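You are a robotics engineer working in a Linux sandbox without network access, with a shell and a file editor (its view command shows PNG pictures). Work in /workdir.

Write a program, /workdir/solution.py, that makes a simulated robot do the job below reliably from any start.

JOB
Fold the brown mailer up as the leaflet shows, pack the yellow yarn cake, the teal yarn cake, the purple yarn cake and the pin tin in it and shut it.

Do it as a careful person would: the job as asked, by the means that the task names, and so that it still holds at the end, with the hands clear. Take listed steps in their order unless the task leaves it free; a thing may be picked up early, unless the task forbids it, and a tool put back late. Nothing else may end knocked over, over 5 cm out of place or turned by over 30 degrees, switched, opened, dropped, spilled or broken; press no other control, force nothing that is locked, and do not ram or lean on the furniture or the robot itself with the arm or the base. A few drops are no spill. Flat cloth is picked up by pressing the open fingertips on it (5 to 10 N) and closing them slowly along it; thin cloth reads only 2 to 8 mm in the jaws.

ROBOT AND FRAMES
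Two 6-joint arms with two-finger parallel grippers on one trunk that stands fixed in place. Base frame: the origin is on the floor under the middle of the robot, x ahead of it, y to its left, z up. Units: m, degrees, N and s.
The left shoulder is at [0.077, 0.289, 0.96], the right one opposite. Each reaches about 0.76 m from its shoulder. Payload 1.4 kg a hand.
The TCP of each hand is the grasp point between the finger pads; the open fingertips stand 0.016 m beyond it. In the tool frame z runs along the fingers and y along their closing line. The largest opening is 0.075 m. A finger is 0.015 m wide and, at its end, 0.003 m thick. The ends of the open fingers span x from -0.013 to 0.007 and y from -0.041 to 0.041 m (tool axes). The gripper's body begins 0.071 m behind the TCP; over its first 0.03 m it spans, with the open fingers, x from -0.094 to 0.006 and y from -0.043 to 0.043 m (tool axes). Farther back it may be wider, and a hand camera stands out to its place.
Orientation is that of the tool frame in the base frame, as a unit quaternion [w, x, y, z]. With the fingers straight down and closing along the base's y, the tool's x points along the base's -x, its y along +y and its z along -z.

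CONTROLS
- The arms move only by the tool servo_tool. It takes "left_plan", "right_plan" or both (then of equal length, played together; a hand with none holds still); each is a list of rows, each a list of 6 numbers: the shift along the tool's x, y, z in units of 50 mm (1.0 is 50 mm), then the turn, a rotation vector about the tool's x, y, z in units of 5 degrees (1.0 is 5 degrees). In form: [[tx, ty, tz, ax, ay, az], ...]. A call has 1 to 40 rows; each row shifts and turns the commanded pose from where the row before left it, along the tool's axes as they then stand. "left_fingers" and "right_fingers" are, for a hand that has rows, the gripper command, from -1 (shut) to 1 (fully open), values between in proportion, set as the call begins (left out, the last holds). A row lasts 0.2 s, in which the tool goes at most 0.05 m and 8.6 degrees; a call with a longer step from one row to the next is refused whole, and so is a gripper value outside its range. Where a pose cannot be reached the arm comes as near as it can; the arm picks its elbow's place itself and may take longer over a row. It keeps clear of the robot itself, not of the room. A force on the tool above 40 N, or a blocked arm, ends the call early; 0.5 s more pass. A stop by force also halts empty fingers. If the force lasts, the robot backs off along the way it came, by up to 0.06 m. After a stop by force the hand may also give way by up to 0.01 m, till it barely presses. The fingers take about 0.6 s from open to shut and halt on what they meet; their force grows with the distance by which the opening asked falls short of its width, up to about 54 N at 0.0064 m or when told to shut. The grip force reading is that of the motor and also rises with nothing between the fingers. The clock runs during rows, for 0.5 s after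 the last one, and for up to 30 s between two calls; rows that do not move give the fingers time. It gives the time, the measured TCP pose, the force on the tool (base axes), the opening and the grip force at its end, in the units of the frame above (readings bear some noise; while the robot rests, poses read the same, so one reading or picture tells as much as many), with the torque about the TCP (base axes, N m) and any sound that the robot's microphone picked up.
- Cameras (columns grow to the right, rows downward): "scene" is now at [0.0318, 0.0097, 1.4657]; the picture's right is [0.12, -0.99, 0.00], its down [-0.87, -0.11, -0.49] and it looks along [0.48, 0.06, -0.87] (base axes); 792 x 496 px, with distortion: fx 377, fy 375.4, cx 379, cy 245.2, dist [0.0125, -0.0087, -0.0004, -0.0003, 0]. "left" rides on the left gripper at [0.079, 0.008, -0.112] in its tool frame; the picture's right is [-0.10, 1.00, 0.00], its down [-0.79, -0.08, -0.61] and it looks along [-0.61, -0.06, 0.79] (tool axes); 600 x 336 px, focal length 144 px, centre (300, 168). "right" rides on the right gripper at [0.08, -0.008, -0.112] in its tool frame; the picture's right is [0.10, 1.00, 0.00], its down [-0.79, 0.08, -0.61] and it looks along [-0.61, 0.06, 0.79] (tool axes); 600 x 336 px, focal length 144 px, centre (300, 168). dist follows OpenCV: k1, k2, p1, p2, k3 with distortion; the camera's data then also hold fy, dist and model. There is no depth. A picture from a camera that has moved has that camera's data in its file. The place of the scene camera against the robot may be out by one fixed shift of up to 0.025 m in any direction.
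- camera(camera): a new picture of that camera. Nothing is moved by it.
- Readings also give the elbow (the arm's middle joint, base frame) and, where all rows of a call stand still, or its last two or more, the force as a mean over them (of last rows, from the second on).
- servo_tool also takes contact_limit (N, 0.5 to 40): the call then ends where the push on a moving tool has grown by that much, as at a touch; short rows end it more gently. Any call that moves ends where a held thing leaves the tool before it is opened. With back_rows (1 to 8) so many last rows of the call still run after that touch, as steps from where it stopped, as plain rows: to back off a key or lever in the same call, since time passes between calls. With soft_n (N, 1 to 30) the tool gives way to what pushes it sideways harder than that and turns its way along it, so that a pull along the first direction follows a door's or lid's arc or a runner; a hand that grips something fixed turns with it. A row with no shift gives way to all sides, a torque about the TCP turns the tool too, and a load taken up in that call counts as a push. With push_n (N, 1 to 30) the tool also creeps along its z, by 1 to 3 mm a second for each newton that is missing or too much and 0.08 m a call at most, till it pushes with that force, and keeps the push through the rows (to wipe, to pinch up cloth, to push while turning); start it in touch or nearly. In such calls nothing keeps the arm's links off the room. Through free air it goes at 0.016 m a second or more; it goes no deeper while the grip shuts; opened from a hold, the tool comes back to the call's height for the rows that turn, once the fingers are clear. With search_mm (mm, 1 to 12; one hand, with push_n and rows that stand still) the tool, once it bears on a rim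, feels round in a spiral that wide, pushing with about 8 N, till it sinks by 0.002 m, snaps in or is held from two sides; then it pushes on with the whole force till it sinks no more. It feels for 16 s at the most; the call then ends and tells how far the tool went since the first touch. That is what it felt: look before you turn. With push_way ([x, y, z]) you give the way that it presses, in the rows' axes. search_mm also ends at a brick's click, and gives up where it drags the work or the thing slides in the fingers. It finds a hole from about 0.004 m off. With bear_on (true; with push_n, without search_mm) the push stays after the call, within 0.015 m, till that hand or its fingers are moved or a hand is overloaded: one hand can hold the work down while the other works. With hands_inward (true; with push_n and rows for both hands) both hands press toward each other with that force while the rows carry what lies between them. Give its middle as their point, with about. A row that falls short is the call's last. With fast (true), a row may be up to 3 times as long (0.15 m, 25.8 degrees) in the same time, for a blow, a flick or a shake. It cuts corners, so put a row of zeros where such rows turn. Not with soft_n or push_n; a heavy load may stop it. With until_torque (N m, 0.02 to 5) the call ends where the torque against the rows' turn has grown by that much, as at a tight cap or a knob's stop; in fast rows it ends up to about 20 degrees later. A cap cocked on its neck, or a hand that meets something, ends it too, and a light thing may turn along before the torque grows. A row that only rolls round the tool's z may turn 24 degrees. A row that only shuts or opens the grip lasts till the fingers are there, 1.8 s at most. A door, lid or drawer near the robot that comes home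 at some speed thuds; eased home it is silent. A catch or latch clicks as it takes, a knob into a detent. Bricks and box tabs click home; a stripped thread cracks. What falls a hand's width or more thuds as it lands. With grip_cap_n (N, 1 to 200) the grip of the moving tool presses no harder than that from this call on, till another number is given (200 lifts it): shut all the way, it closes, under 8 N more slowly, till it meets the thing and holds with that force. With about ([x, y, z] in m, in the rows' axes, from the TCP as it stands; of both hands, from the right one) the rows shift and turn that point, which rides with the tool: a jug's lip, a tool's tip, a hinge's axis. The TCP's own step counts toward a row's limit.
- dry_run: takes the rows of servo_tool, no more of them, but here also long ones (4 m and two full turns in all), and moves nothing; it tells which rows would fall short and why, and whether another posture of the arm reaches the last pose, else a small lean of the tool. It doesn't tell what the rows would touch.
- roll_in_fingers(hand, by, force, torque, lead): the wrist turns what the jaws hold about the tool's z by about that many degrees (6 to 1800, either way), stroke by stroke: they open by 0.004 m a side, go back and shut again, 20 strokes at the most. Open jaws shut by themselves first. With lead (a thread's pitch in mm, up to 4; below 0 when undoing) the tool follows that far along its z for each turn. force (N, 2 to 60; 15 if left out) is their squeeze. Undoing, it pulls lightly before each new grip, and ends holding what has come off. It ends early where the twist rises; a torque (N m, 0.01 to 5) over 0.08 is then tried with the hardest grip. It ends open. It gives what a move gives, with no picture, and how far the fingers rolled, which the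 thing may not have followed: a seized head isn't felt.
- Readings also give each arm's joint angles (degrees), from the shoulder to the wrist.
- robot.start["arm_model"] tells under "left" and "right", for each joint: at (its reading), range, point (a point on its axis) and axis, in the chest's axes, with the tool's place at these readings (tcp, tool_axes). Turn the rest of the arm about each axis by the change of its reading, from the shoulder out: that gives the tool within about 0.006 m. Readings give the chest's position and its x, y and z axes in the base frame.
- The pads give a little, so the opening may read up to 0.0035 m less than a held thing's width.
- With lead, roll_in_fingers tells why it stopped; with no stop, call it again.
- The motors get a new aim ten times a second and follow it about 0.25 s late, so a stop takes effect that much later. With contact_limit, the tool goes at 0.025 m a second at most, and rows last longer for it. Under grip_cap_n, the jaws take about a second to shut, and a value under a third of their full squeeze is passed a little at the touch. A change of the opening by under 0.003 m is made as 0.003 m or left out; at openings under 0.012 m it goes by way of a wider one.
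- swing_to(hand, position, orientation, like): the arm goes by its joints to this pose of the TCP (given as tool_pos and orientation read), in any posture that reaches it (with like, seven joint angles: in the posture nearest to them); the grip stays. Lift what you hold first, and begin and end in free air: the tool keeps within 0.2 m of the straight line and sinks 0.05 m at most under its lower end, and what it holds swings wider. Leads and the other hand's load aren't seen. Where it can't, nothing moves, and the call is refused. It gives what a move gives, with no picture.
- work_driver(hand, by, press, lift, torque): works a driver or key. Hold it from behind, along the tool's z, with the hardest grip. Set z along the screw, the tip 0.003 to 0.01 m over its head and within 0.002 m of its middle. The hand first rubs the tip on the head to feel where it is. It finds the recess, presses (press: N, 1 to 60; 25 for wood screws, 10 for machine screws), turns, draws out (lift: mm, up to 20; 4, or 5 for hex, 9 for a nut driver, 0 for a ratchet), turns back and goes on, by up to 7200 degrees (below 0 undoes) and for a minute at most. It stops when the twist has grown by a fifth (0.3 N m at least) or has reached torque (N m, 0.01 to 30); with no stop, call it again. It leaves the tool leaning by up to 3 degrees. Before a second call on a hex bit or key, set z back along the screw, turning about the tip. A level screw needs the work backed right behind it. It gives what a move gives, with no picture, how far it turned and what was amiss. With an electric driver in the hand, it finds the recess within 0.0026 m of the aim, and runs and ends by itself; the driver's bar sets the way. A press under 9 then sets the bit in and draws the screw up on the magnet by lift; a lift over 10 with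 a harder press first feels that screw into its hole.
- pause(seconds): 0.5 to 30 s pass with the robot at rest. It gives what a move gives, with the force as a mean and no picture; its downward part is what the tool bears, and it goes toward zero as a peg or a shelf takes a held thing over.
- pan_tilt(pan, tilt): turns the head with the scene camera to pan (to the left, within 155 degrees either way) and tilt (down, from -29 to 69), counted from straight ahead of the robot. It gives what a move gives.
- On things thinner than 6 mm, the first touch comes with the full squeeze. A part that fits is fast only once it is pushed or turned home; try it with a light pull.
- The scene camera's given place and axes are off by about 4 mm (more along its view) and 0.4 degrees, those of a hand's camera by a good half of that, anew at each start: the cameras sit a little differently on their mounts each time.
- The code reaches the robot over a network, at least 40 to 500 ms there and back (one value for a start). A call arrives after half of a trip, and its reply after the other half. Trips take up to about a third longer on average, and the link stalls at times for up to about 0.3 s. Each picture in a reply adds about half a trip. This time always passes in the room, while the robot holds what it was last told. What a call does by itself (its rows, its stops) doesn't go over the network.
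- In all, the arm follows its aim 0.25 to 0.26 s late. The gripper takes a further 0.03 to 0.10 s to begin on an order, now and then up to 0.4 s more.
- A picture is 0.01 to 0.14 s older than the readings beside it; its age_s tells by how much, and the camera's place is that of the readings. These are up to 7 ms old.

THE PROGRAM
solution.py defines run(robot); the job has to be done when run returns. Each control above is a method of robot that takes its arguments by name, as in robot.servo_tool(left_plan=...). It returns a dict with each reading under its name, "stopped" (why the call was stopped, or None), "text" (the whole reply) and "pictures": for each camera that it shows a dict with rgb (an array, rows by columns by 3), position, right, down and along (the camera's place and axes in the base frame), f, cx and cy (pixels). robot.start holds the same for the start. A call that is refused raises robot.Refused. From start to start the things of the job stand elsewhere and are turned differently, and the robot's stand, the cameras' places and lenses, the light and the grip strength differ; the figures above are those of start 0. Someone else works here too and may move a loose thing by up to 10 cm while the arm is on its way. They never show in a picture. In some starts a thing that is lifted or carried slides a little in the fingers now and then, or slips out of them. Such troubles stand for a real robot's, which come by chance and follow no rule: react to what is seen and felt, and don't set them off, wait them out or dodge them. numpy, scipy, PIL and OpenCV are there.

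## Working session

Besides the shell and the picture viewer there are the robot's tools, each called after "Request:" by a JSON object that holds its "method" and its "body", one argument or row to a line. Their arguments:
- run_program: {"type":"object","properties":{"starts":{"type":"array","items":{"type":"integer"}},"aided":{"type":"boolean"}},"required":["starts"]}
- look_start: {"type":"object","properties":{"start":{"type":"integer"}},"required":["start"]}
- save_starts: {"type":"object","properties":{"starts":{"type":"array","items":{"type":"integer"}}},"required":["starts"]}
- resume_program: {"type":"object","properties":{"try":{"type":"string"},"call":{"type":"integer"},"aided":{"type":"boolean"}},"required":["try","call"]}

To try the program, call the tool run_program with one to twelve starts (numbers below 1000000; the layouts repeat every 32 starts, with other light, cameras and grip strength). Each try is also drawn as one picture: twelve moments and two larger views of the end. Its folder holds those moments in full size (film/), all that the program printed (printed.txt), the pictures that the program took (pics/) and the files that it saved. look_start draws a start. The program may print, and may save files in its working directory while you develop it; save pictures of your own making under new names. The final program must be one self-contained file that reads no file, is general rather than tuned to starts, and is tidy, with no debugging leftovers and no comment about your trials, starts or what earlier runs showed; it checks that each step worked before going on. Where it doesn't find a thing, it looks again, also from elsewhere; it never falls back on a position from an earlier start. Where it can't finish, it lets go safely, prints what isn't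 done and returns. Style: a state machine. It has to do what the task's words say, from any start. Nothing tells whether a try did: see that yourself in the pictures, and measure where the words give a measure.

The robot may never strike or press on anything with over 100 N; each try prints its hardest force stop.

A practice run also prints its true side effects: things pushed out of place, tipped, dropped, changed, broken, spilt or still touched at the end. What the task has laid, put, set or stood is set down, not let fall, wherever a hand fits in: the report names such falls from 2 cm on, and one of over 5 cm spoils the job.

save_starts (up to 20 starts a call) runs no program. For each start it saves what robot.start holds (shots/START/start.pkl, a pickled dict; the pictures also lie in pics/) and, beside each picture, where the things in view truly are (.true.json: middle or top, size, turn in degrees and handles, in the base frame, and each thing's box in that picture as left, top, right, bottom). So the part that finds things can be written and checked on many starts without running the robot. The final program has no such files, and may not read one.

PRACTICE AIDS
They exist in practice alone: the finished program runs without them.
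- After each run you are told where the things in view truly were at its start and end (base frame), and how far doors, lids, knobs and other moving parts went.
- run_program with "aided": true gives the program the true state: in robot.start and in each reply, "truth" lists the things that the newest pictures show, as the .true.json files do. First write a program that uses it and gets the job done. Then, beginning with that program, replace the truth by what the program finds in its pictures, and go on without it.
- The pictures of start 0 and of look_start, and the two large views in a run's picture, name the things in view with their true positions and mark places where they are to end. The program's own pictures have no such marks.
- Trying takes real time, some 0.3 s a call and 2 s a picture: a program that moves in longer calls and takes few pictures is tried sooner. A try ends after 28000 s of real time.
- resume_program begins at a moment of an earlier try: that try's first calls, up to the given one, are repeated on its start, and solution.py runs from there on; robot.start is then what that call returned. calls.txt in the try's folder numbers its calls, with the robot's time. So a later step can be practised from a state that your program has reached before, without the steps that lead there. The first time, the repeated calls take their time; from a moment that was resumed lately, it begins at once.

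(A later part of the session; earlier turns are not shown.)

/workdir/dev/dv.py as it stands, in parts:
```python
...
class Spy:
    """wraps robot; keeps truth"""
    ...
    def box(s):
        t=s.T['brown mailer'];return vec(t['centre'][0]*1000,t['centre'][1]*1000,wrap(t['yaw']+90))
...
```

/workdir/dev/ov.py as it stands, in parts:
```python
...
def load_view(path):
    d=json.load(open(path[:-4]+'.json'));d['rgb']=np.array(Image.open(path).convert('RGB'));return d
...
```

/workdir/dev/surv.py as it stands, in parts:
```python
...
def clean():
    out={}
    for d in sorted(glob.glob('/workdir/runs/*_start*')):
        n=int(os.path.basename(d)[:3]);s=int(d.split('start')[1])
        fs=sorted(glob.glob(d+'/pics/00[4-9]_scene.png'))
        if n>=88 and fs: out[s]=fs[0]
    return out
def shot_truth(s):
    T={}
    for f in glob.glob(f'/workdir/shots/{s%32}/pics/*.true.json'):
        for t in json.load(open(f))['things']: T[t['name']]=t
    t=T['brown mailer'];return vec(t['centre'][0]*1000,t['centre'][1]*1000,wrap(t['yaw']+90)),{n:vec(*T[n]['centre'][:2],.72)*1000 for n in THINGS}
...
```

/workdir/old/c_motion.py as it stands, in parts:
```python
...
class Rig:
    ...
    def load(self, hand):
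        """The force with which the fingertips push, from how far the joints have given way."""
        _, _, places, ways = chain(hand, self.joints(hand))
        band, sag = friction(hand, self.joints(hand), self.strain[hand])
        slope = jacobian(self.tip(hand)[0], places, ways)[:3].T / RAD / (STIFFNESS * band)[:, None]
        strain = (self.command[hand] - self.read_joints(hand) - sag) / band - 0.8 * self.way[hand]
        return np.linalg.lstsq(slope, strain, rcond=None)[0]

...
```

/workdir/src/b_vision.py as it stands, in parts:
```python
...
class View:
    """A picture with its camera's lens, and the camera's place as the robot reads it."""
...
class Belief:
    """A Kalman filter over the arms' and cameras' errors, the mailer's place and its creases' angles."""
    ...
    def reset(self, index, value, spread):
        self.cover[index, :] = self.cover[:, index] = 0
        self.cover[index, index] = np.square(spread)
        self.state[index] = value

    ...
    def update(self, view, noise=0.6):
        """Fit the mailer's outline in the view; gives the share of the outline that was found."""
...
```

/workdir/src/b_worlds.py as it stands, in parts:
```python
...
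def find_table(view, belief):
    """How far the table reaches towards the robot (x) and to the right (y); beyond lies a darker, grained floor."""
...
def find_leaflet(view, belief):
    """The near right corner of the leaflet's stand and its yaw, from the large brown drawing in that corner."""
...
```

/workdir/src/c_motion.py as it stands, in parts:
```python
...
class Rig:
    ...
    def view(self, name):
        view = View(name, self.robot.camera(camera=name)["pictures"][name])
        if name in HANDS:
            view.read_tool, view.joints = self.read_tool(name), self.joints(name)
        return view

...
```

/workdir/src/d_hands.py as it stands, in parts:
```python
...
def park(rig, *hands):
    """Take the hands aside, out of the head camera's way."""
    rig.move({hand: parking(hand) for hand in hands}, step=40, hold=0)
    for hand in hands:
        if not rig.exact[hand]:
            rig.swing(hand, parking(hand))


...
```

```bash
cd /workdir; cat src/e_table.py src/f_fold.py src/g_pack.py src/h_lid.py
```

```text
# ---------------------------------------------------------------- making room

def upright(rig, hand, places, heading=0):
    """The most upright tool axes in which the hand reaches all these places with ease."""
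    for lean in range(0, 46, 5):
        axes = rz(heading) @ ry(-lean) @ DOWN
        arms = [rig.solve(hand, (place, axes)) for place in places]
        if all(miss < 1 and joints[2] > 45 for joints, miss in arms):
            return axes
    return None


def carry(rig, hand, source, target, height=10):
    axes = upright(rig, hand, [source + UP * 8, target + UP * 8, source + UP * 60, target + UP * 60])
    rig.move({hand: (source + UP * 70, axes)}, {hand: 72}, step=30)
    rig.move({hand: (source + UP * 9, axes)}, step=10)
    rig.move({hand: (source + UP * 9, axes)}, {hand: 0}, hold=6, grip_cap_n=6)
    width = rig.width(hand)
    rig.move({hand: [(source + UP * (9 + height), axes), (target + UP * (9 + height), axes)]}, step=20)
    rig.move({hand: (target + UP * 8, axes)}, step=5)
    rig.move({hand: (target + UP * 8, axes)}, {hand: 60}, hold=3)
    rig.move({hand: (target + UP * 70, axes)}, step=20, grip_cap_n=200)
    return width


def slide(rig, grips, target, lean=None):
    """Press both hands on the flat blank at these points of it, and take it to the target (x, y, yaw)."""
    start, table = rig.belief["box"].copy(), rig.belief["table"][0]
    poses = [start + (target - start) * share for share in np.linspace(0, 1, 5)]
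    paths = {}
    for hand, grip in grips.items():
        places = [vec(x, y, table + CARD) + rz(yaw) @ vec(*grip, 0) for x, y, yaw in poses]
        axes = upright(rig, hand, places) if lean is None else rz(start[2]) @ stance(hand, lean, 90, 90)
        paths[hand] = [touching(place, UP, axes) for place in places]
    press, drag = -7 * UP, dict.fromkeys(HANDS, 5.0)
    rig.move({hand: above(paths[hand][0], 70) for hand in HANDS}, dict.fromkeys(HANDS, 0), step=30)
    rig.move({hand: [above(paths[hand][0], 1), (*paths[hand][0], press)] for hand in HANDS}, step=10, least=3, hold=0)
    for i in range(1, len(poses)):
        ways = {hand: unit(paths[hand][i][0] - paths[hand][i - 1][0]) for hand in HANDS}
        rig.move({hand: (*paths[hand][i], press + drag[hand] * ways[hand]) for hand in HANDS}, step=10, least=2, hold=0)
        for hand in HANDS:
            drag[hand] = np.clip(drag[hand] + (rig.goal[hand][0] - rig.tip(hand)[0]) @ ways[hand] / 8, 1, 12)
    rig.move({hand: [rig.tip(hand), above(rig.tip(hand), 70)] for hand in HANDS}, step=20, least=2, hold=0)


# ---------------------------------------------------------------- folding the tray

STOP = 140  # a crease that is held here for some seconds springs back to about square
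STIFF = {"front": 3.1, "back": 3.1, "lid": 2.8, "tuck": 2.6, "ear": 0.8, "wing": 1.1}  # N mm for a degree


def spring(stiffness, angle, rest=0):
    """The torque (N mm) with which a crease resists at this angle: it yields beyond some ten degrees."""
    return stiffness * max(0, min(angle - rest, 0.42 * angle + 6))


def bend(angles, name, angle, x, y, axes, rest=0, extra=0, opening=0, finger=None):
    """The aim at which a fingertip, on the outside of a panel at (x, y), holds its crease at this angle."""
    frame, shift = panel_frames({**angles, name: angle})[name]
    _, point, axis, _ = PANELS[name]
    radius = np.linalg.norm(np.cross(vec(x, y, CARD / 2) - point, axis))
    force = spring(STIFF[name.split()[-1]], angle, rest) / radius + extra
    return *touching(frame @ vec(x, y, 0) + shift, -frame[:, 2], axes, opening, finger), force * frame[:, 2]


def check_crease(rig, name, least, *guesses):
    """Look how far a crease stays folded; it has to be at least so far."""
    angle = look(rig, *({name: guess} for guess in guesses))[name]
    if angle < least:
        raise Failure(f"the {name} stands at {angle:.0f} degrees only")


def pry(rig, hand, crease, outward, length, axes, tilt):
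    """Raise a flat flap a little: one finger pins the card behind its crease, the other levers its edge up."""
    hinge, span = np.cross(outward, UP), length + 14
    level, wide = -132 / span, min(75, span + 8)
    corner = UP * 6.5 * abs(axes[2, 0])
    closing = axes[:, 1] * np.sign(axes[:, 1] @ outward)

    def aim(height, angle, opening, down=0, inward=0, share=0):
        lever, behind = turn(hinge * angle), 16 if opening > span else 14
        place = crease + UP * (CARD + height) - outward * behind + lever @ (corner + closing * opening / 2)
        return place, lever @ axes, np.r_[-down * UP - inward * outward, np.cross(outward * span * share / 2, down * UP)]

    work(rig, hand, aim(30, level, wide), wide, step=30)
    work(rig, hand, aim(6, level, wide), step=8)
    rig.settle([hand], 1, 3)
    work(rig, hand, [aim(0, level, wide, 4), aim(0, level, wide, 7)], step=3)
    press = 22 if length > 45 else 13
    work(rig, hand, aim(0, level, span, press, 2.5, 0.6), 0, least=4, hold=6, grip_cap_n=1 + 0.3 * press)
    if rig.width(hand) > length - 3:
        work(rig, hand, aim(0, level + 2, span, press, 2.5, 1), least=3, hold=0)
        work(rig, hand, aim(0, tilt, span, press, 2.5, 1), step=10, hold=6)
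    work(rig, hand, aim(25, tilt - 5, span), rig.width(hand) + 4, step=10, grip_cap_n=200)


def pry_flap(rig, hand, name):
    """Lift a flap's edge off the table, so that a finger gets under it later."""
    crease, outward, length, axes, tilt, least = {
        "front": ((-54, 35, 0), (-1, 0, 0), 52.5, stance(hand, 8, 90, 90), 40, 23),
        "wing": ((168, 87.2, 0), (0, 1, 0), 43.8, stance(hand, 30), 30, 9),
        "inner": ((0, 158.1, 0), (0, 1, 0), 50.4, stance(hand), 42, 10)}[name.split()[-1]]
    pry(rig, hand, sided(hand, *crease), sided(hand, *outward), length, axes, tilt)
    lift_off(rig, hand, 40)
    park(rig, hand)
    rig.creased = True
    check_crease(rig, name, least, tilt / 2, 0)


def raise_back(rig):
    """Scoop the lid up by its wing, which raises the back wall, and then crease that wall from behind."""
    hand, scoop = "right", stance("right", 62, 75, -15)

    def under(x, y, z):
        return touching(sided(hand, x, y, z), UP, scoop, 72, -UP)

    def lifted(angle, radius, y=64):
        return bend({}, "back", angle, 54 + radius, -y, ry(-min(0.5 * angle, 40)) @ scoop, opening=72, finger=-UP)

    def pushed(angle, radius=46, y=68, toward=90, extra=0):
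        return bend({}, "back", angle, 54 + radius, -y, stance(hand, 52, toward, toward - 90), 50, extra)

    rest = rig.belief.angles()["back"]
    hold_down(rig, "left", -25, 30, stance("left", 42, 0, 90))
    if rest < 30:
        work(rig, hand, under(150, 165, 40), 72, step=30)
        work(rig, hand, under(150, 143, 0.5), step=10)
        work(rig, hand, [under(150, 110, 0.5), (*under(148, 64, 1.5), sided(hand, 0, -1.5, 0))], step=6)
        rising = (10, 92), (25, 85), (40, 78), (57, 70), (75, 65), (90, 62), (105, 62)
        work(rig, hand, [lifted(*stage) for stage in rising], step=8, hold=10)
        work(rig, hand, [lifted(75, 65), lifted(50, 70)[:2], lifted(35, 80)[:2], lifted(35, 80, 150)[:2]], step=12)
    else:
        work(rig, hand, above(pushed(6, 95, 190, 80), 50), 0, step=30)
    work(rig, hand, pushed(6, 95, 160, 80), 0, step=12)
    work(rig, hand, [pushed(6, 95, toward=80), pushed(30, 65), pushed(55, 52)] +
         [pushed(angle) for angle in (75, 90, 105, 120, STOP)], step=10)
    work(rig, hand, pushed(STOP, extra=3), least=3, hold=30)
    work(rig, hand, [pushed(120), pushed(100)[:2], pushed(65)[:2], pushed(55, 60, 170)[:2]], step=12)
    lift_off(rig, hand)
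    lift_off(rig, "left")
    park(rig, *HANDS)
    check_crease(rig, "back", 62, 75, 50, 25, 0)


def swing_front(rig):
    """Pinch the front wall and turn it about its crease, as far as the raised lid leaves room for the hand."""
    hand, rest = "right", rig.belief.angles()["front"]
    first = max(60, rest + 10)
    inward, up = ry(first) @ UP, ry(first) @ vec(-1, 0, 0)
    edge = on_panel({"front": rest}, "front", -106.5, -58)
    depth = min(22, (edge[2] - 11) / up[2])
    across = depth * np.tan((first - rest) * RAD)

    def gripping(angle):
        return on_panel({"front": angle}, "front", depth - 106.5, -58), ry(angle - 90) @ stance(hand, 35, 90, 90)

    around, axes = edge + inward * (across / 2 + 3) - up * depth, gripping(first)[1]
    work(rig, hand, (around - axes[:, 2] * 55, axes), across + 24, step=30)
    work(rig, hand, (around, axes), step=8)
    rig.settle([hand], 2, 2)
    work(rig, hand, gripping(first), 0, least=4, hold=4, grip_cap_n=30)
    work(rig, hand, [(*gripping(angle), -UP) for angle in (80, 95, 108)], step=15, hold=20)
    work(rig, hand, [gripping(angle) for angle in (90, 65)], step=15, hold=0)
    work(rig, hand, gripping(63), 24, grip_cap_n=200)
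    lift_off(rig, hand)
    park(rig, hand)
    check_crease(rig, "front", 48, 60, 30)


def crease_front(rig):
    """Press the front wall over to its stop from outside."""
    hand = "right"

    def pushed(angle, extra=0):
        axes = stance(hand, 45, np.interp(angle, (60, 100), (55, 90)), 90)
        return bend({}, "front", angle, -96, -32, axes, 55, extra)

    work(rig, hand, above(pushed(38), 50), 0, step=30)
    hold_down(rig, "left", 10, 25, stance("left", 42, 90, 90))
    work(rig, hand, pushed(38), step=10)
    work(rig, hand, [pushed(angle) for angle in (60, 80, 100, 120, STOP)], step=8)
    work(rig, hand, pushed(STOP, extra=10), least=3, hold=50)
    work(rig, hand, [pushed(120), pushed(100)[:2], pushed(72)[:2]], step=12)
    lift_off(rig, hand)
    lift_off(rig, "left")
    park(rig, *HANDS)
    check_crease(rig, "front", 68, 80, 60)


def hold_front(rig, hand):
    """Pinch the front wall and press it on the table: that holds the mailer and keeps the wall upright."""
    def grip(angle):
        return on_panel({"front": angle}, "front", -84, SIDE[hand] * 38), ry(angle - 90) @ stance(hand, 35, 90, 90)

    first = grip(rig.belief.angles()["front"])
    pinch(rig, hand, above(first, 55), first, 28, 20)
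    work(rig, hand, (*grip(87), -8 * UP), least=3)
    look(rig, {"front": 87}, spread=2)


EAR_STANCES = {"front": (vec(38, 55, 90), vec(48, 100, 90)), "back": (vec(56, 100, 10), vec(53, 55, -35))}
EAR_PATH = ((-28, 18), (0, 18), (30, 18), (60, 18), (90, 18), (112, 18), (STOP, 17), (115, 16), (95, 16), (62, 16))


def push_flap(rig, hand, approach, aims, settle=False):
    """Fold a small flap over with the shut fingertips: the last three aims let it spring back."""
    work(rig, hand, [approach, aims[0]], 0, step=25)
    work(rig, hand, aims[1:-3], step=8, hold=0)
    if settle:
        rig.settle([hand], 1.5, 3)
    rig.reading = rig.robot.pause(seconds=5)
    work(rig, hand, aims[-3:], step=8)
    lift_off(rig, hand)


def fold_ears(rig, hand):
    """Fold both ears of one side in while the other hand holds the front wall."""
    hold_front(rig, OTHER[hand])
    for wall, way in (("back", 1), ("front", -1)):
        first, last = EAR_STANCES[wall]
        aims = [bend(rig.belief.angles(), f"{hand} {wall} ear", angle, way * (54 + height), SIDE[hand] * 133,
                     stance(hand, *first + (last - first) * np.clip(angle / 90, 0, 1)),
                     rest=0 if i < 7 else 80, extra=wall == "front" and angle == STOP)
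                for i, (angle, height) in enumerate(EAR_PATH)]
        push_flap(rig, hand, (aims[0][0] - aims[0][1][:, 2] * 50, aims[0][1]), aims)
    park(rig, hand)
    let_go(rig, OTHER[hand])
    rig.belief.expect({"front": 80, "back": rig.belief.angles()["back"] - 2}, 5)
    rig.belief.expect({hand + " front ear": 92}, 4)
    check_crease(rig, hand + " back ear", 60, 82, 40, 0)


def rolled(hand, outer, roll):
    """The creases of a side: the outer wall's, and the two at its top, which share the roll."""
    rim = np.interp(roll, (25, 90), (0, 35))
    return {hand + " outer": outer, hand + " rim": rim, hand + " inner": roll - rim}


def side_aim(hand, outer, roll, radius, tilt, lean, opening, finger, force=0.8):
    """The aim at which one fingertip holds the side so far rolled up, bearing on its inner wall."""
    frame, shift = panel_frames(rolled(hand, outer, roll))[hand + " inner"]
    axes = rx(-SIDE[hand] * tilt) @ stance(hand, lean)
    place = frame @ sided(hand, 0, 158.1 + radius, 0) + shift
    return *touching(place, -frame[:, 2], axes, opening, sided(hand, 0, finger, 0)), force * frame[:, 2]


def raise_side(rig, hand, most):
    """Scoop a side up until its outer wall stands; it sinks back about half way."""
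    def under(y, z):
        return touching(sided(hand, 0, y, z), UP, rx(-SIDE[hand] * 62) @ stance(hand, 18), 60, -UP)

    rising = (10, 22, 18), (25, 28, 18), (45, 36, 20), (68, 46, 24), (most, 56, 28)
    hold_front(rig, OTHER[hand])
    work(rig, hand, under(228, 40), 60, step=30)
    work(rig, hand, under(222, 1.5), step=10)
    work(rig, hand, under(190, 1.5), step=6)
    work(rig, hand, [side_aim(hand, outer, roll, 30, 62, lean, 60, 1) for outer, roll, lean in rising], step=8, hold=20)
    work(rig, hand, [side_aim(hand, outer, roll, 30, 62, 28, 60, 1, 0) for outer, roll in ((68, 46), (50, 38), (30, 30))],
         step=10)
    lift_off(rig, hand)
    park(rig, hand)
    let_go(rig, OTHER[hand])
    rig.belief.expect({"front": 80, hand + " inner": 23}, 5)
    check_crease(rig, hand + " outer", 32, 47, 20, 0)


def ear_grip(hand, back, ear=90):
    """The pose in which the fingers pinch a folded back ear."""
    name = hand + " back ear"
    frame, shift = panel_frames({"back": back, name: ear})[name]
    square = panel_frames({"back": 90, name: 90})[name][0]
    return frame @ sided(hand, 84, 123, CARD / 2) + shift, frame @ square.T @ stance(hand, 48)


def hold_back_ear(rig, hand):
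    """Pinch a back ear, which lets the hand hold the mailer down and draw the back wall upright."""
    angles = rig.belief.angles()
    grip = ear_grip(hand, angles["back"], angles[hand + " back ear"])
    pinch(rig, hand, above(grip, 60), grip, 30, 20)
    work(rig, hand, (*ear_grip(hand, 78), -7 * UP), least=3)
    look(rig, {"back": 78, hand + " back ear": 90}, spread=2)


def hold_side(rig, hand):
    """Pinch a finished side wall and press it on the table."""
    grip = sided(hand, -13, 94.8, 40), stance(hand, 57)
    pinch(rig, hand, [(grip[0] + vec(-35, 0, 60), grip[1]), (grip[0] + vec(-10, 0, 30), grip[1])], grip, 30, 15, 10)
    work(rig, hand, (*grip, -7 * UP), least=3)
    look(rig)


ROLL = [  # the outer wall's angle, the roll, the hand's tilt and lean, its opening
    [(40, 24, 50, 36, 48), (57, 24, 48, 38, 48), (75, 28, 42, 40, 48), (88, 45, 36, 42, 48), (89, 70, 30, 42, 48),
     (90, 92, 22, 42, 48), (90, 108, 15, 42, 48)],
    [(90, 130, 8, 42, 40)], [(90, 148, 3, 42, 31)]]


def twist_aim(hand, twist, down, torque):
    """The aim of a pinch on the doubled side wall that is turned inwards by this angle.

    The outer pad bears on the wall's top while the inner fingertip drags the inner wall down.
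    """
    sine, cosine, thick = np.sin(twist * RAD), np.cos(twist * RAD), 9.8
    axes = rx(SIDE[hand] * twist) @ stance(hand, 38)
    depth = (22 + thick * sine) / cosine
    opening = thick * cosine + depth * sine
    place = sided(hand, 0, 99.7 - thick, 57.6 - depth) + sided(hand, 0, cosine, sine) * opening / 2
    return place, axes, vec(0, 0, -down, SIDE[hand] * torque, 0, 0)


def roll_side(rig, hand, first):
    """Roll an inner wall over the ears, pinch the doubled wall and twist it till the tabs click into the floor."""
    holder, clicks = OTHER[hand], rig.clicks
    (hold_back_ear if first else hold_side)(rig, holder)
    start = side_aim(hand, 25, 24, 37, 50, 36, 48, -1)[:2]
    work(rig, hand, above(start, 60), 48, step=30)
    work(rig, hand, start, step=15)
    for stage in ROLL:
        work(rig, hand, [side_aim(hand, outer, roll, 37, tilt, lean, opening, -1, 2 if 40 < roll < 120 else 1)
                         for outer, roll, tilt, lean, opening in stage], stage[-1][4], step=8, hold=3)
        if first and stage is ROLL[0]:
            work(rig, holder, (*ear_grip(holder, 89), -7 * UP), least=3)
    work(rig, hand, twist_aim(hand, 5, 2, 0), 22, least=4, hold=3)
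    work(rig, hand, twist_aim(hand, 5, 6, 400), 0, hold=8, grip_cap_n=200)
    let_go(rig, holder)
    twists = (10, 1000), (17, 1500), (24, 1800), (32, 2000)
    work(rig, hand, [twist_aim(hand, twist, 12, torque) for twist, torque in twists], least=3, hold=30)
    work(rig, hand, twist_aim(hand, 26, 6, 600), 0, least=4, hold=3, grip_cap_n=15)
    work(rig, hand, twist_aim(hand, 10, 2, 0), 0, least=4, hold=1)
    work(rig, hand, twist_aim(hand, 5, 0, 0), 34, least=3, hold=1, grip_cap_n=200)
    lift_off(rig, hand)
    park(rig, hand)
    square = {f"{hand} {name}": 90 for name in ("front ear", "back ear", "outer", "rim", "inner")}
    angles = look(rig, {**square, "front": 89, "back": 89}, {**square, **rolled(hand, 60, 100), "front": 80, "back": 72},
                  spread=4)
    if rig.clicks == clicks or angles[hand + " outer"] < 78:
        raise Failure(f"the tabs of the {hand} wall did not click into the floor")


# ---------------------------------------------------------------- packing

SLOTS = [(20, 57), (-3, 19), (20, -19), (-3, -57)]


def around(foot, height, axes, up=UP):
    """The pose in which the fingers' ends lie along the upper part of a round thing that stands at foot."""
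    return foot + up * max(height - 9, 13) + axes[:, 2] * 8, axes


def slot_pose(hand, slot, height):
    """The hand keeps away from the lid by tipping what goes to the back of the tray."""
    tip = ry(-18 if slot[0] > 0 else -10)
    return around(vec(*slot, CARD + 21 * abs(tip[2, 0])), height, tip @ stance(hand, 25, 90, 90), tip[:, 2])


def pack(rig, hand, foot, height, slot, axes):
    grip = around(foot, height, axes)
    rig.move({hand: above(grip, 70)}, {hand: 70}, step=30)
    rig.move({hand: grip}, step=10)
    rig.settle([hand], 1.5, 2)
    rig.move({hand: grip}, {hand: 0}, hold=8, grip_cap_n=6)
    br(rig,hand,'grip')
    goal = slot_pose(hand, slot, height)
    short = goal[0] - vec(0, 5 * (slot != SLOTS[0]), 0), goal[1]
    way = placed(rig, [(sided(hand, -25, 240, 80), goal[1]), (sided(hand, -25, 120, 80), goal[1]), above(short, 64)])
    rig.move({hand: [above(grip, 68), *way]}, step=20, carrying=True)
    rig.settle([hand], 1.5, 2)
    br(rig,hand,'over')
    work(rig, hand, [above(short, 2), above(goal, 1)], step=8, carrying=True)
    br(rig,hand,'low')
    work(rig, hand, (*goal, -0.8 * UP), least=2)
    br(rig,hand,'down')
    work(rig, hand, goal, rig.width(hand) + 7, hold=3, grip_cap_n=200)
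    work(rig, hand, [above(goal, 50), (goal[0] + sided(hand, -30, 30, 100), goal[1])], step=15, hold=0)


# ---------------------------------------------------------------- the lid

TRAY = {"front": 90, "back": 90, **{f"{hand} {name}": 90 for hand in HANDS
                                    for name in ("front ear", "back ear", "outer", "rim", "inner")}}
WING_PATH = (-20, 0, 30, 60, 90, 120, 153, 120, 95, 62)
STRADDLE = 36  # the opening in which the fingers keep the tuck flap folded under the lid


def tuck_aim(hand, lid, tuck, tilt, opening, finger, rest, radius=33, lean=38):
    """The aim at which the front (-1) or rear (1) fingertip holds the tuck flap, pushing towards the lid's hinge."""
    corner = on_panel({**TRAY, "lid": lid, "tuck": tuck}, "tuck", 211.5 + radius, 0, 0)
    axes = ry(-tilt) @ stance(hand, lean, 90, 90)
    place = corner + 6.5 * axes[:, 0] * np.sign(axes[2, 0]) - ry(-tilt)[:, 0] * finger * opening / 2
    push = spring(STIFF["tuck"], tuck, rest) / (radius * np.sin(max(tuck, 40) * RAD)) * unit(vec(54, 0, 54.6) - corner)
    return place + sided(hand, 0, 10, 0), axes, push + ry(-lid) @ vec(-spring(STIFF["lid"], lid) / 100, 0, 0)


def tuck_pinch(hand, lid, tuck, opening=CARD):
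    return tuck_aim(hand, lid, tuck, min(lid + tuck, 76), opening, 1, 0, 24, 46)


def pinch_tuck(rig, hand):
    angles = rig.belief.angles()
    grip = tuck_pinch(hand, angles["back"] + angles["lid"] - 90, angles["tuck"])[:2]
    pinch(rig, hand, above(grip, 50), grip, 40, 200)


def fold_wing(rig, hand):
    """Fold a wing of the upright lid forward while the other hand holds the lid by its tuck flap."""
    holder = OTHER[hand]
    pinch_tuck(rig, holder)
    work(rig, holder, (*tuck_pinch(holder, 0, 0)[:2], -6 * UP), least=3)
    first, last = vec(56, 88, 0), vec(53, 55, -35)
    aims = [bend(TRAY, hand + " wing", angle, 170, SIDE[hand] * 123,
                 stance(hand, *first + (last - first) * np.clip(angle / 90, 0, 1)), rest=0 if i < 7 else 80)
            for i, angle in enumerate(WING_PATH)]
    push_flap(rig, hand, (aims[0][0] + sided(hand, 0, 35, 0), aims[0][1]), aims, settle=True)
    park(rig, hand)
    let_go(rig, holder)
    check_crease(rig, hand + " wing", 80, 88, 60, 20)


def crease_tuck(rig, hand):
    """Turn the pinched flap as far as the wrist goes, then ease the pinch and press on with the upper finger."""
    hold_side(rig, OTHER[hand])
    pinch_tuck(rig, hand)
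    work(rig, hand, [(*tuck_pinch(hand, 1, tuck)[:2], vec(spring(STIFF["tuck"], tuck) / 104, 0, -2))
                     for tuck in (0, 30, 55, 75)], step=12)
    for tuck, opening in ((78, 3), (82, 8), (87, 14), (93, 21), (100, 28)):
        work(rig, hand, tuck_pinch(hand, 3, tuck, opening), opening if opening > CARD else 0, least=2, hold=1)
    work(rig, hand, tuck_pinch(hand, 3, 110, 28), step=6, hold=30)
    work(rig, hand, [tuck_aim(hand, 3, tuck, 76, 28, 1, 62, 24, 46) for tuck in (90, 70, 55)], step=8)
    place, axes = rig.goal[hand]
    rig.move({hand: [(place - axes[:, 2] * 50, axes), (place - axes[:, 2] * 50 + UP * 45, axes)]}, step=15)
    park(rig, hand)
    let_go(rig, OTHER[hand])
    check_crease(rig, "tuck", 50, 62, 30, 0)


def lid_aim(hand, lid, tilt, force):
    """The aim at which the rear fingertip presses the lid down."""
    corner = on_panel({**TRAY, "lid": lid}, "lid", 181, SIDE[hand] * 10, 0)
    axes = ry(-tilt) @ stance(hand, 38, 90, 90)
    return corner + 6.5 * axes[:, 0] * np.sign(axes[2, 0]) - ry(-tilt)[:, 0] * STRADDLE / 2, axes, -force * UP


def shut_lid(rig, hand):
    """Roll the tuck flap under between the fingers, lower it behind the front wall and press the lid home."""
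    hold_side(rig, OTHER[hand])
    first = tuck_aim(hand, 0, 50, -10, 46, -1, 62)
    work(rig, hand, above(first, 60), 46, step=30)
    work(rig, hand, first, step=8)
    rig.settle([hand], 1, 3)
    for lid, tuck, tilt in ((6, 65, -12), (7, 80, -14), (7, 97, -17), (8, 114, -20)):
        work(rig, hand, tuck_aim(hand, lid, tuck, tilt, 46, -1, 62), step=6)
    last = tuck_aim(hand, 9, 116, -20, STRADDLE, -1, 62)
    work(rig, hand, last, STRADDLE, hold=3)
    work(rig, hand, (*last[:2], -UP), least=3)
    let_go(rig, OTHER[hand])
    for lid in (25, 40, 55, 65, 74):
        work(rig, hand, (*tuck_aim(hand, lid, 118, lid - 31, STRADDLE, -1, 62)[:2], -1.5 * UP), step=8)
    for lid, tilt, force in ((75, 30, 1.5), (78, 15, 1.5), (84, 0, 2), (90, 0, 3), (91, 0, 8)):
        work(rig, hand, lid_aim(hand, lid, tilt, force), STRADDLE + 5, step=8)
    rig.reading = rig.robot.pause(seconds=8)
    work(rig, hand, lid_aim(hand, 90, 0, 0), least=3)
    lift_off(rig, hand)
    park(rig, hand)
    check_crease(rig, "lid", 84, 90, 65, 40, 15)
```

```bash
cd /workdir; cat dev/dv.py dev/load.txt dev/rec.py dev/surv.py dev/ck.py dev/ov.py; cat solution.py
```

```text
import sys,glob,pickle,time,os
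for _f in sorted(glob.glob('/workdir/src/*.py')): exec(compile(open(_f).read(),_f,'exec'))
np.set_printoptions(precision=1,suppress=True,linewidth=200)
TN={'front wall':'front','back wall':'back','lid':'lid','tuck flap':'tuck'}
for a in HANDS: TN.update({a+' outer wall':a+' outer',a+' wall top':a+' rim',a+' inner wall':a+' inner',a+' front ear':a+' front ear',a+' back ear':a+' back ear',a+' lid wing':a+' wing'})
SHORT={n:(n if ' ' not in n else n[0].upper()+''.join(w[0] for w in n.split()[1:])) for n in CREASES}
class Spy:
    """wraps robot; keeps truth"""
    def __init__(s,robot):
        s.r=robot;s.start=robot.start;s.Refused=robot.Refused;s.T={};s.ang={};s.fresh={};s.n=0;s.note(robot.start)
    def note(s,r):
        tr=r.get('truth') or []
        if isinstance(tr,dict): tr=tr['things']
        if tr: s.fresh={}
        for t in tr:
            n=t['name'].replace('brown mailer ','');s.T[n]=t
            if n in TN: s.ang[TN[n]]=s.fresh[TN[n]]=t['now']
        ex=[l for l in r['text'].split('\n') if l and not l.startswith(('time','left_','right_','chest','head','left joints','right joints','truth','camera','picture','stops so'))]
        if (ex or r['stopped']) and not r.get('pictures'): print(f'   ![{s.n}]',r['stopped'],[e[:160] for e in ex])
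    def __getattr__(s,k):
        f=getattr(s.r,k)
        def g(**kw):
            r=f(**kw);s.n+=1;s.note(r);return r
        return g
    def box(s):
        t=s.T['brown mailer'];return vec(t['centre'][0]*1000,t['centre'][1]*1000,wrap(t['yaw']+90))
    def say(s):
        t=s.T['brown mailer']
        said=s.__dict__.setdefault('said',{});new=[n for n in CREASES if n in s.fresh and abs(s.fresh[n]-said.get(n,0))>.9];said.update({n:s.fresh[n] for n in new})
        return f"box{s.box()}"+(f" t{t['tilt']} " if t['tilt'] else ' ')+' '.join(f'{SHORT[n]}:{s.fresh[n]:.0f}' for n in new)
def show_(rig,h,tag=''):
    o,F=rig.belief.box();p,R=rig.tip(h);g=rig.goal[h]
    print(f"[{rig.robot.n}] {tag} {h[0]} p{F.T@(p-o)} d{F.T@(p-g[0])} r{np.round(F.T@rotvec(R@g[1].T))} F{np.round(rig.force(h))} w{rig.width(h):.1f} e{rig.command[h]-rig.read_joints(h)}")
def overlay(rig,view,S=2):
    b=rig.belief;pose=b.camera_on_box(view)
    im=cv2.resize(view.rgb,None,fx=S,fy=S,interpolation=cv2.INTER_CUBIC).clip(0,255).astype(np.uint8)
    for n,(Q,o) in panel_frames(b.angles()).items():
        W=clip_near(np.c_[PANELS[n][3],np.full(len(PANELS[n][3]),1.5)]@Q.T+o,pose)
        if len(W): cv2.polylines(im,[np.round(((view.project(W,pose)+.5)*S-.5)*8).astype(np.int32)],True,(0,0,255),1,cv2.LINE_AA,3)
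    if hasattr(b,'last'):
        for p in b.last['targets']: cv2.circle(im,tuple(np.round((p+.5)*S-.5).astype(int)),1,(0,255,0),-1)
    return im
def save_rig(rig,name):
    pickle.dump((rig.robot.n,rig.robot.T,rig.robot.ang,{k:v for k,v in rig.__dict__.items() if k not in('robot','belief')},rig.belief.__dict__),open(f'/workdir/dev/st_{name}.pkl','wb'));print('SAVED',name,'call',rig.robot.n)
def load_rig(robot,name,cls=None):
    n,T,ang,d,b=pickle.load(open(f'/workdir/dev/st_{name}.pkl','rb'))
    start=robot.start
    if 'left_tool_pos' not in start: robot.start=d['reading']
    spy=Spy(robot);spy.n=n;spy.T=T;spy.ang=ang
    rig=(cls or Rig)(spy);d['push']={h:np.r_[d.get('push',{}).get(h,()),np.zeros(6)][:6] for h in HANDS};rig.__dict__.update(d);rig.belief.__dict__.update(b);return rig
def W(rig,p,R):
    o,F=rig.belief.box();return o+F@np.array(p,float),F@R
def peek(rig,tag='',cam='scene'):
    v=rig.view(cam);print(f'[{rig.robot.n}] {tag}',rig.robot.say());return v
def br(rig,h,tag,off=0):
    o,F=rig.belief.box();p,R=rig.tip(h);g=rig.goal[h]
    print(f"{tag} {h[0]}{F.T@(p+R[:,1]*off-o)} d{np.round(F.T@(p-g[0]))} L{F.T@rig.load(h)} w{rig.width(h):.1f}",end=' | ')

def ang_(rig,tag,*names):
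    rig.view('scene');print(f'[{rig.robot.n}]',tag,{SHORT[n]:rig.robot.fresh.get(n) for n in names},rig.robot.box())

def true_box(rig):
    rig.belief.reset(WHERE['box'],rig.robot.box(),[1,1,.3])
def A(rig,tag='',cam='scene'):
    rig.view(cam);print(f'[{rig.robot.n}]',tag,rig.robot.say())

import atexit
SNAPS={}
def snap(rig):
    if isinstance(rig.robot,Spy):
        d={k:v for k,v in rig.__dict__.items() if k not in('robot','belief')}
        d['reading']={k:v for k,v in d['reading'].items() if k not in('pictures','truth')}
        SNAPS[rig.robot.n]=pickle.dumps((rig.robot.n,rig.robot.T,rig.robot.ang,d,{k:v for k,v in rig.belief.__dict__.items() if k!='last'}))
def _hook(name):
    f=getattr(Rig,name)
    def g(self,*a,**k):
        snap(self);return f(self,*a,**k)
    setattr(Rig,name,g)
for _n in('move','view','settle'): _hook(_n)
def dev(f):
    def run(robot):
        box=[]
        try: f(robot,box)
        except Failure as e: print('FAILURE',e)
        finally:
            if box and sys.exc_info()[0] is None: snap(box[0]);print('END call',box[0].robot.n)
            pickle.dump(SNAPS,open('states.pkl','wb'))
    return run
def resume(robot,box,run,call):
    n,T,ang,d,b=pickle.loads(pickle.load(open(glob.glob(f'/workdir/runs/{run:03d}_*/states.pkl')[0] if isinstance(run,int) else f'/workdir/runs/{run}/states.pkl','rb'))[call])
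    robot.start=d['reading']
    spy=Spy(robot);spy.n=n;spy.T=T;spy.ang=ang
    rig=Rig(spy);rig.__dict__.update(d);rig.belief.__dict__.update(b);box.append(rig);return rig
    def load(self, hand):
        """The force with which the fingertips push, from how far the joints have given way."""
        _, _, places, ways = chain(hand, self.joints(hand))
        band, sag = friction(hand, self.joints(hand), self.strain[hand])
        slope = jacobian(self.tip(hand)[0], places, ways)[:3].T / RAD / (STIFFNESS * band)[:, None]
        strain = (self.command[hand] - self.read_joints(hand) - sag) / band - 0.8 * self.way[hand]
        return np.linalg.lstsq(slope, strain, rcond=None)[0]

# records the hands' poses of the whole fold on a perfect robot
exec(open('/workdir/dev/surv.py').read())
class Rec:
    def __init__(s,place=(390,-20,0)):
        s.belief=Belief();s.belief.reset(WHERE['box'],place,0);s.goal={h:parking(h) for h in HANDS};s.w={h:0 for h in HANDS}
        s.log=[];s.exact={h:True for h in HANDS};s.clicks=0;s.robot=s;s.stage='';s.creased=False;s.carried=None
    def pause(s,**k): s.clicks+=1
    def tip(s,h): return s.goal[h]
    def width(s,h): return s.w[h] or (52 if 'pry' in s.stage else 5.5)
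    def settle(s,*a,**k): pass
    def miss(s,h): return np.zeros(3)
    def solve(s,h,p,seed=None): return solve_arm(h,p,seed)
    def move(s,paths,openings=None,**k):
        s.w.update(openings or {});s.clicks+=1
        for h,P in paths.items():
            for a in (P if isinstance(P,list) else [P]):
                n=int(np.linalg.norm(a[0]-s.goal[h][0])/12+np.linalg.norm(rotvec(a[1].T@s.goal[h][1]))/10)+1
                for i in range(n): s.log.append((s.stage,h,blend(s.goal[h],a[:2],(i+1)/n),s.width(h) if s.w[h] else 0,s.belief.angles(),s.goal[OTHER[h]]))
                s.goal[h]=a[:2]
def look(rig,*g,spread=0):
    if g: rig.belief.expect(g[0],1)
    return rig.belief.angles()
def check_crease(rig,name,least,*g): rig.belief.expect({name:max(g[0],least+3)},1)
FOLD=[(pry_flap,'right','front'),(pry_flap,'right','right wing'),(pry_flap,'right','right inner'),(pry_flap,'left','left inner'),(raise_back,),(swing_front,),(crease_front,),
(fold_ears,'right'),(fold_ears,'left'),(raise_side,'left',76),(raise_side,'right',88),(roll_side,'right',True),(roll_side,'left',False),(fold_wing,'left'),(fold_wing,'right'),(crease_tuck,'left'),(shut_lid,'left')]
def record(place):
    r=Rec(place)
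    for f,*a in FOLD: r.stage=' '.join([f.__name__]+[str(x) for x in a[-1:] if f is pry_flap]+[str(x) for x in a[:1] if f is not pry_flap]);f(r,*a)
    return r
exec(open('/workdir/dev/ov.py').read())
LEAF={5:(574,417,17),20:(611,394,7),25:(593,399,7),2:(610,446,7),3:(639,453,6),6:(652,281,0),8:(677,361,-10),12:(704,352,9)}
def clean():
    out={}
    for d in sorted(glob.glob('/workdir/runs/*_start*')):
        n=int(os.path.basename(d)[:3]);s=int(d.split('start')[1])
        fs=sorted(glob.glob(d+'/pics/00[4-9]_scene.png'))
        if n>=88 and fs: out[s]=fs[0]
    return out
def shot_truth(s):
    T={}
    for f in glob.glob(f'/workdir/shots/{s%32}/pics/*.true.json'):
        for t in json.load(open(f))['things']: T[t['name']]=t
    t=T['brown mailer'];return vec(t['centre'][0]*1000,t['centre'][1]*1000,wrap(t['yaw']+90)),{n:vec(*T[n]['centre'][:2],.72)*1000 for n in THINGS}
def first_belief(v):
    b=Belief();b.reset(WHERE['box'],(400,0,0),(100,100,30))
    p=match_mailer(v,b,(420,-50),(240,320),range(-180,180,4));b.reset(WHERE['box'],p,(10,10,4));b.update(v);return b
# clearance checker (dev only)
exec(open('/workdir/dev/dv.py').read())
def _t(z): return np.interp(z,[-76,-36,0],[27,10,3])
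def _xs(z): return np.interp(z,[-69,-51,0],[-94,-50,-7])
def finger_pts(w):
    P=[]
    for z in np.r_[0:-70:-4]:
        xs=np.linspace(6,_xs(z),max(3,int((6-_xs(z))/6)))
        for s in(1,-1):
            for x in xs:
                P+= [(x,s*w/2,z),(x,s*(w/2+_t(z)),z)]
    return np.array(P)
def box_pts(lo,hi,st=10):
    g=[np.linspace(a,b,max(2,int((b-a)/st)+1)) for a,b in zip(lo,hi)]
    P=np.stack(np.meshgrid(*g),-1).reshape(-1,3)
    return P[((P==np.array(lo))|(P==np.array(hi))).any(1)]
BODY=box_pts((-94,-47,-111),(7,47,-71))
_a=np.linspace(0,2*np.pi,16,endpoint=False)
BODY=np.r_[BODY,[(-44+34*np.cos(a),34*np.sin(a),z) for a in _a for z in (-120,-135,-150,-165)]]
def cam_pts(h):
    s=SIDE[h];return np.r_[box_pts((74,s*8-14,-153),(102,s*8+14,-125),7),[(x,0,-139-(88-x)*.15) for x in range(0,80,6)]]
_sph=np.array([unit(v) for v in np.random.RandomState(0).randn(60,3)])
FIELD={}
for n,(p,c,a,o) in PANELS.items():
    m=np.ones((900,900),np.uint8);cv2.fillPoly(m,[np.round((o+450)*8).astype(np.int32)],0,shift=3)
    FIELD[n]=cv2.distanceTransform(m,cv2.DIST_L2,5)
ORIGIN=vec(388,-22,720)
def parts(h,pose,w,origin=None):
    origin=ORIGIN if origin is None else origin
    p,R=pose;q,miss=solve_arm(h,(p+origin,R))
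    pl=chain(h,q)[2]-origin
    f=finger_pts(w)
    out={'tip':f[f[:,2]>-13]@R.T+p,'fing':f[f[:,2]<=-13]@R.T+p,'body':BODY@R.T+p,'cam':cam_pts(h)@R.T+p,
         'wrist':np.concatenate([pl[j]+r*_sph for j,r in((3,42),(4,42),(5,34))]),
         'arm':np.concatenate([pl[2]+(pl[3]-pl[2])*k+35*_sph for k in(0,.2,.4,.6,.8)])}
    return out,q,miss
def clear(pts,angles,skip=()):
    res={}
    fr=panel_frames(angles)
    for part,P in pts.items():
        if part!='tip': res[part,'table']=P[:,2].min()-(0 if part!='fing' else -8)
        for n,(Q,o) in fr.items():
            if n in skip or (part,n) in skip: continue
            L=(P-o)@Q;ij=np.clip(np.round(L[:,:2]+450).astype(int),0,899)
            d=np.hypot(FIELD[n][ij[:,1],ij[:,0]],np.maximum(np.abs(L[:,2]-1.5)-1.5,0))
            res[part,n]=d.min()
        if part in('wrist','body','cam'):
            B=P+ORIGIN;dx=B[:,0]-155;dz=B[:,2]-880;res[part,'plate']=(np.hypot(np.maximum(dx,0),np.maximum(dz,0))+np.minimum(np.maximum(dx,dz),0)).min()-(15 if part=='cam' else 0)-12
    return res
def hands_gap(a,b):
    from scipy.spatial import cKDTree
    return cKDTree(np.concatenate(list(a.values()))).query(np.concatenate(list(b.values())))[0].min()
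def margin(q): return np.minimum(q-JOINT_LOW,JOINT_HIGH-q)
def rep(h,pose,w,angles,lim=8,tag='',other=None,skip=()):
    pts,q,miss=parts(h,pose,w);c=clear(pts,angles,skip)
    s=' '.join(f'{a}/{SHORT.get(b,b)}:{d:.0f}' for (a,b),d in sorted(c.items(),key=lambda t:t[1]) if d<lim)
    print(tag,f'q{np.round(q).astype(int)}','MISS %.0f'%miss if miss>1 else '',s,'gap%.0f'%hands_gap(pts,other) if other else '');return pts
def draw(angles,hands,views=((0,0),(90,0),(0,90)),S=1.3,size=400):
    ims=[]
    for az,el in views:
        V=rx(-90+el)@rz(90-az) ; im=np.full((size,size,3),255,np.uint8)
        def pr(P):
            L=(np.asarray(P)-(20,0,70))@V.T;return np.stack([size/2+S*L[...,0],size/2-S*L[...,1]],-1)
        for n,(Q,o) in panel_frames(angles).items():
            Wp=np.c_[PANELS[n][3],np.full(len(PANELS[n][3]),1.5)]@Q.T+o
            cv2.polylines(im,[np.round(pr(Wp)).astype(np.int32)],True,(30,90,160),1,cv2.LINE_AA)
        for pts,col in zip(hands,((200,0,0),(0,140,0))):
            for k,P in pts.items():
                for u in pr(P): cv2.circle(im,tuple(np.round(u).astype(int)),0,col if k not in('wrist','arm') else (170,170,170),-1)
        ims.append(im)
    return np.hstack(ims)
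def score(h,pose,w,angles,other=None,skip=(),cap=25):
    pts,q,miss=parts(h,pose,w);c=clear(pts,angles,skip)
    v=[d+(5 if a in('tip','fing') else 0) for (a,b),d in c.items()]+[margin(q).min()*1.5-miss*3]
    if other: v.append(hands_gap(pts,other)-4)
    return np.minimum(v,cap)
def search(f,lo,hi,n=150,rounds=5,seed=0,x0=None):
    rs=np.random.RandomState(seed);lo,hi=np.array(lo,float),np.array(hi,float)
    def val(x):
        v=np.concatenate(f(*x));return v.min()-0.02*np.maximum(12-v,0).sum()
    X=lo+(hi-lo)*rs.rand(n,len(lo))
    if x0 is not None: X[0]=x0
    V=np.array([val(x) for x in X])
    for r in range(rounds):
        top=X[np.argsort(-V)[:5]];Y=np.clip(np.repeat(top,n//15,0)+rs.randn(5*(n//15),len(lo))*(hi-lo)*0.1*0.65**r,lo,hi)
        X=np.r_[X,Y];V=np.r_[V,[val(x) for x in Y]]
    for i in np.argsort(-V)[:4]: print(np.round(X[i]),round(V[i],1))
    return X[V.argmax()]
exec(open('/workdir/dev/ck.py').read())
import json
from PIL import Image
def load_view(path):
    d=json.load(open(path[:-4]+'.json'));d['rgb']=np.array(Image.open(path).convert('RGB'));return d
class Fake:
    start=None;Refused=Exception
def rig_at(run,call):
    f=Fake();b=[];return resume(f,b,run,call)
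def view_at(rig,path):
    name=path[:-4].split('_')[-1];v=View(name,load_view(path))
    if name in HANDS: v.read_tool,v.joints=rig.read_tool(name),rig.joints(name)
    return v
def topdown(v,pose,S=0.25,z=720,X=(900,100),Y=(750,-650)):
    xs,ys=np.meshgrid(np.arange(X[0],X[1],-1/S),np.arange(Y[0],Y[1],-1/S),indexing='ij')
    uv=v.project(np.stack([xs,ys,0*xs+z],-1),pose).astype(np.float32)
    return cv2.remap(v.rgb,uv[...,0],uv[...,1],cv2.INTER_LINEAR).astype(np.uint8)
exec(open('/workdir/dev/dv.py').read())
@dev
def run(robot,box):
    rig=Rig(Spy(robot));box.append(rig);b=rig.belief
    park(rig,*HANDS)
    rig.reading=rig.robot.pan_tilt(pan=0,tilt=62)
    v=rig.view('scene');b.reset(WHERE['box'],(400,0,0),(100,100,30))
    p,sc=match_mailer(v,b,(420,-50),(240,320),range(-180,180,4))
    b.reset(WHERE['box'],p,(20,20,4));b.update(v)
    o=[np.round(calibrate(rig,h),1).min() for h in HANDS]
    print(o,b['box']-rig.robot.box())
    rig.view('scene');rig.view('left');rig.view('right')
    pickle.dump(rig.robot.T,open('truth.pkl','wb'))
    rig.robot.pan_tilt(pan=-150,tilt=-20)
```

```bash
cd /workdir; cat > /tmp/l.py <<'E'
exec(open('/workdir/dev/surv.py').read())
for s in range(32):
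    b,T=shot_truth(s)
    print(s,np.round(b).astype(int),' '.join(f"{n[:3]}{np.round(p[:2]).astype(int)}" for n,p in T.items()))
print(clean())
E
python3 /tmp/l.py; ls shots/0 shots/0/pics; python3 -c "
import json;d=json.load(open('/workdir/shots/0/pics/000_scene.true.json'));print([t['name'] for t in d['things']])"
```

```text
0 [440 -56  -3] pin[512 217] pur[432 370] yel[ 592 -327] tea[ 400 -329]
1 [ 445 -104   -3] pin[321 168] pur[545 325] yel[ 574 -278] tea[ 453 -391]
2 [289 -13 -10] pin[348 351] pur[269 266] yel[ 304 -301] tea[ 386 -252]
3 [320 105   4] pin[359 484] pur[461 314] yel[ 391 -165] tea[ 517 -174]
4 [390 -33 -18] pin[526 126] pur[341 209] yel[ 432 -349] tea[ 359 -402]
5 [305   3   7] pin[317 266] pur[265 350] yel[ 519 -190] tea[ 401 -260]
6 [ 436 -224   95] pin[458 139] pur[324 180] yel[ 339 -413] tea[ 552 -436]
7 [476 -74   0] pin[329 351] pur[399 268] yel[ 349 -329] tea[ 609 -269]
8 [ 488 -113  116] pin[333 200] pur[487 233] yel[ 644 -238] tea[ 496 -331]
9 [499   0 104] pin[532 352] pur[379 399] yel[ 557 -168] tea[ 421 -301]
10 [461 -19 -16] pin[476 401] pur[386 265] yel[ 307 -309] tea[ 485 -289]
11 [385 -40 -49] pin[259 143] pur[355 219] yel[ 396 -382] tea[ 467 -294]
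12 [384 -15  12] pin[492 182] pur[410 251] yel[ 503 -303] tea[ 309 -266]
13 [434 -90 -90] pin[346 186] pur[412 133] yel[ 284 -463] tea[ 247 -370]
14 [375  47 -16] pin[353 299] pur[283 320] yel[ 240 -193] tea[ 423 -187]
15 [414 -38  13] pin[367 306] pur[406 213] yel[ 305 -268] tea[ 646 -208]
16 [334  -5   3] pin[357 263] pur[434 190] yel[ 262 -245] tea[ 271 -344]
17 [338 -87 -15] pin[321 263] pur[487 200] yel[ 297 -374] tea[ 476 -395]
18 [301 -89 -10] pin[362 226] pur[259 227] yel[ 253 -349] tea[ 440 -342]
19 [ 516 -100 -115] pin[520 184] pur[427 121] yel[ 570 -366] tea[ 385 -388]
20 [325  73  -1] pin[234 271] pur[315 454] yel[ 495 -130] tea[ 397 -205]
21 [ 438 -264   75] pin[330  92] pur[356  23] yel[ 370 -434] tea[ 577 -458]
22 [ 409 -106   19] pin[413 346] pur[468 158] yel[ 573 -306] tea[ 331 -372]
23 [ 349 -102   -6] pin[305 233] pur[408 158] yel[ 294 -390] tea[ 543 -334]
24 [396 -44  25] pin[442 184] pur[487 314] yel[ 659 -209] tea[ 431 -323]
25 [364 -82 135] pin[254 207] pur[380 212] yel[ 229 -279] tea[ 301 -307]
26 [439 -34  -5] pin[337 188] pur[468 294] yel[ 329 -340] tea[ 489 -335]
27 [ 338 -255   86] pin[351  64] pur[364 316] yel[ 248 -403] tea[ 417 -399]
28 [336   4  10] pin[530 256] pur[429 291] yel[ 567 -225] tea[ 337 -273]
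29 [406 -74   8] pin[495 182] pur[368 289] yel[ 314 -342] tea[ 434 -341]
30 [464  81 -65] pin[460 396] pur[381 408] yel[ 362 -243] tea[ 362 -164]
31 [481 110 -37] pin[488 392] pur[418 381] yel[ 507 -214] tea[ 425 -159]
{37: '/workdir/runs/088_start37/pics/006_scene.png', 52: '/workdir/runs/088_start52/pics/006_scene.png', 53: '/workdir/runs/088_start53/pics/006_scene.png', 57: '/workdir/runs/088_start57/pics/006_scene.png', 32: '/workdir/runs/089_start32/pics/006_scene.png', 33: '/workdir/runs/089_start33/pics/006_scene.png', 34: '/workdir/runs/089_start34/pics/006_scene.png', 35: '/workdir/runs/089_start35/pics/006_scene.png', 36: '/workdir/runs/089_start36/pics/006_scene.png', 38: '/workdir/runs/089_start38/pics/006_scene.png', 39: '/workdir/runs/089_start39/pics/006_scene.png', 40: '/workdir/runs/089_start40/pics/006_scene.png', 41: '/workdir/runs/089_start41/pics/006_scene.png', 42: '/workdir/runs/089_start42/pics/006_scene.png'}
shots/0:
pics
start.pkl

shots/0/pics:
000_left.json
000_left.png
000_left.true.json
000_right.json
000_right.png
000_right.true.json
000_scene.json
000_scene.png
000_scene.true.json
['brown mailer', 'yellow yarn cake', 'brown mailer inside', 'teal yarn cake', 'purple yarn cake', 'pin tin', 'brown mailer left front ear', 'brown mailer right front ear', 'brown mailer left wall top', 'brown mailer left outer wall', 'brown mailer left inner wall', 'brown mailer front wall', 'brown mailer right outer wall', 'brown mailer right wall top', 'brown mailer right inner wall', 'brown mailer left back ear']
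```

```bash
cd /workdir; cat > /tmp/l.py <<'E'
exec(open('/workdir/dev/surv.py').read())
L={}
for s in range(32):
    b0,T=shot_truth(s)
    v=View('scene',load_view(f'/workdir/shots/{s}/pics/000_scene.png'))
    b=Belief();b.reset(WHERE['box'],b0,(1,1,.5));b.update(v)
    try: lf=find_leaflet(v,b)
    except Exception as e: lf=None
    t=find_table(v,b)
    L[s]=(b0,T,lf,t)
    print(s,None if lf is None else (np.round(lf[0][:2]),lf[1]),np.round(t))
pickle.dump(L,open('/workdir/dev/layouts.pkl','wb'))
E
python3 /tmp/l.py
```

```text
0 None [ 324. -298.]
1 None [ 270. -446.]
2 None [ 202. -346.]
3 None [ 224. -296.]
4 None [ 278. -448.]
5 None [ 198. -346.]
6 (array([559., 106.]), np.float64(0.0)) [ 226. -494.]
7 None [ 278. -396.]
8 None [ 272. -396.]
9 None [ 272. -348.]
10 None [ 278. -396.]
11 None [ 228. -446.]
12 (array([647., 129.]), np.float64(9.5)) [ 278. -396.]
13 None [ 204. -442.]
14 (array([482., 182.]), np.float64(-4.0)) [ 208. -346.]
15 None [ 278. -396.]
16 None [ 198. -396.]
17 (array([541., 170.]), np.float64(0.0)) [ 222. -446.]
18 None [ 202. -398.]
19 None [ 278. -446.]
20 (array([544., 173.]), np.float64(7.5)) [ 202. -344.]
21 (array([790., 400.]), np.float64(-9.5)) [ 274. -498.]
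22 None [ 224. -444.]
23 None [ 224. -496.]
24 None [ 272. -446.]
25 (array([520., 219.]), np.float64(7.0)) [ 206. -346.]
26 None [ 274. -394.]
27 (array([491., 125.]), np.float64(-2.0)) [ 204. -446.]
28 None [ 224. -396.]
29 None [ 226. -448.]
30 (array([637., 233.]), np.float64(17.5)) [ 278. -298.]
31 (array([658., 217.]), np.float64(-1.5)) [ 326. -296.]
```

```bash
cd /workdir; cat > solution.py <<'E'
exec(open('/workdir/dev/dv.py').read())
@dev
def run(robot,box):
    rig=Rig(Spy(robot));box.append(rig);b=rig.belief
    park(rig,*HANDS)
    rig.reading=rig.robot.pan_tilt(pan=0,tilt=62)
    v=rig.view('scene')
    rig.robot.pan_tilt(pan=-150,tilt=-20)
E
```

```text
(no output)
```

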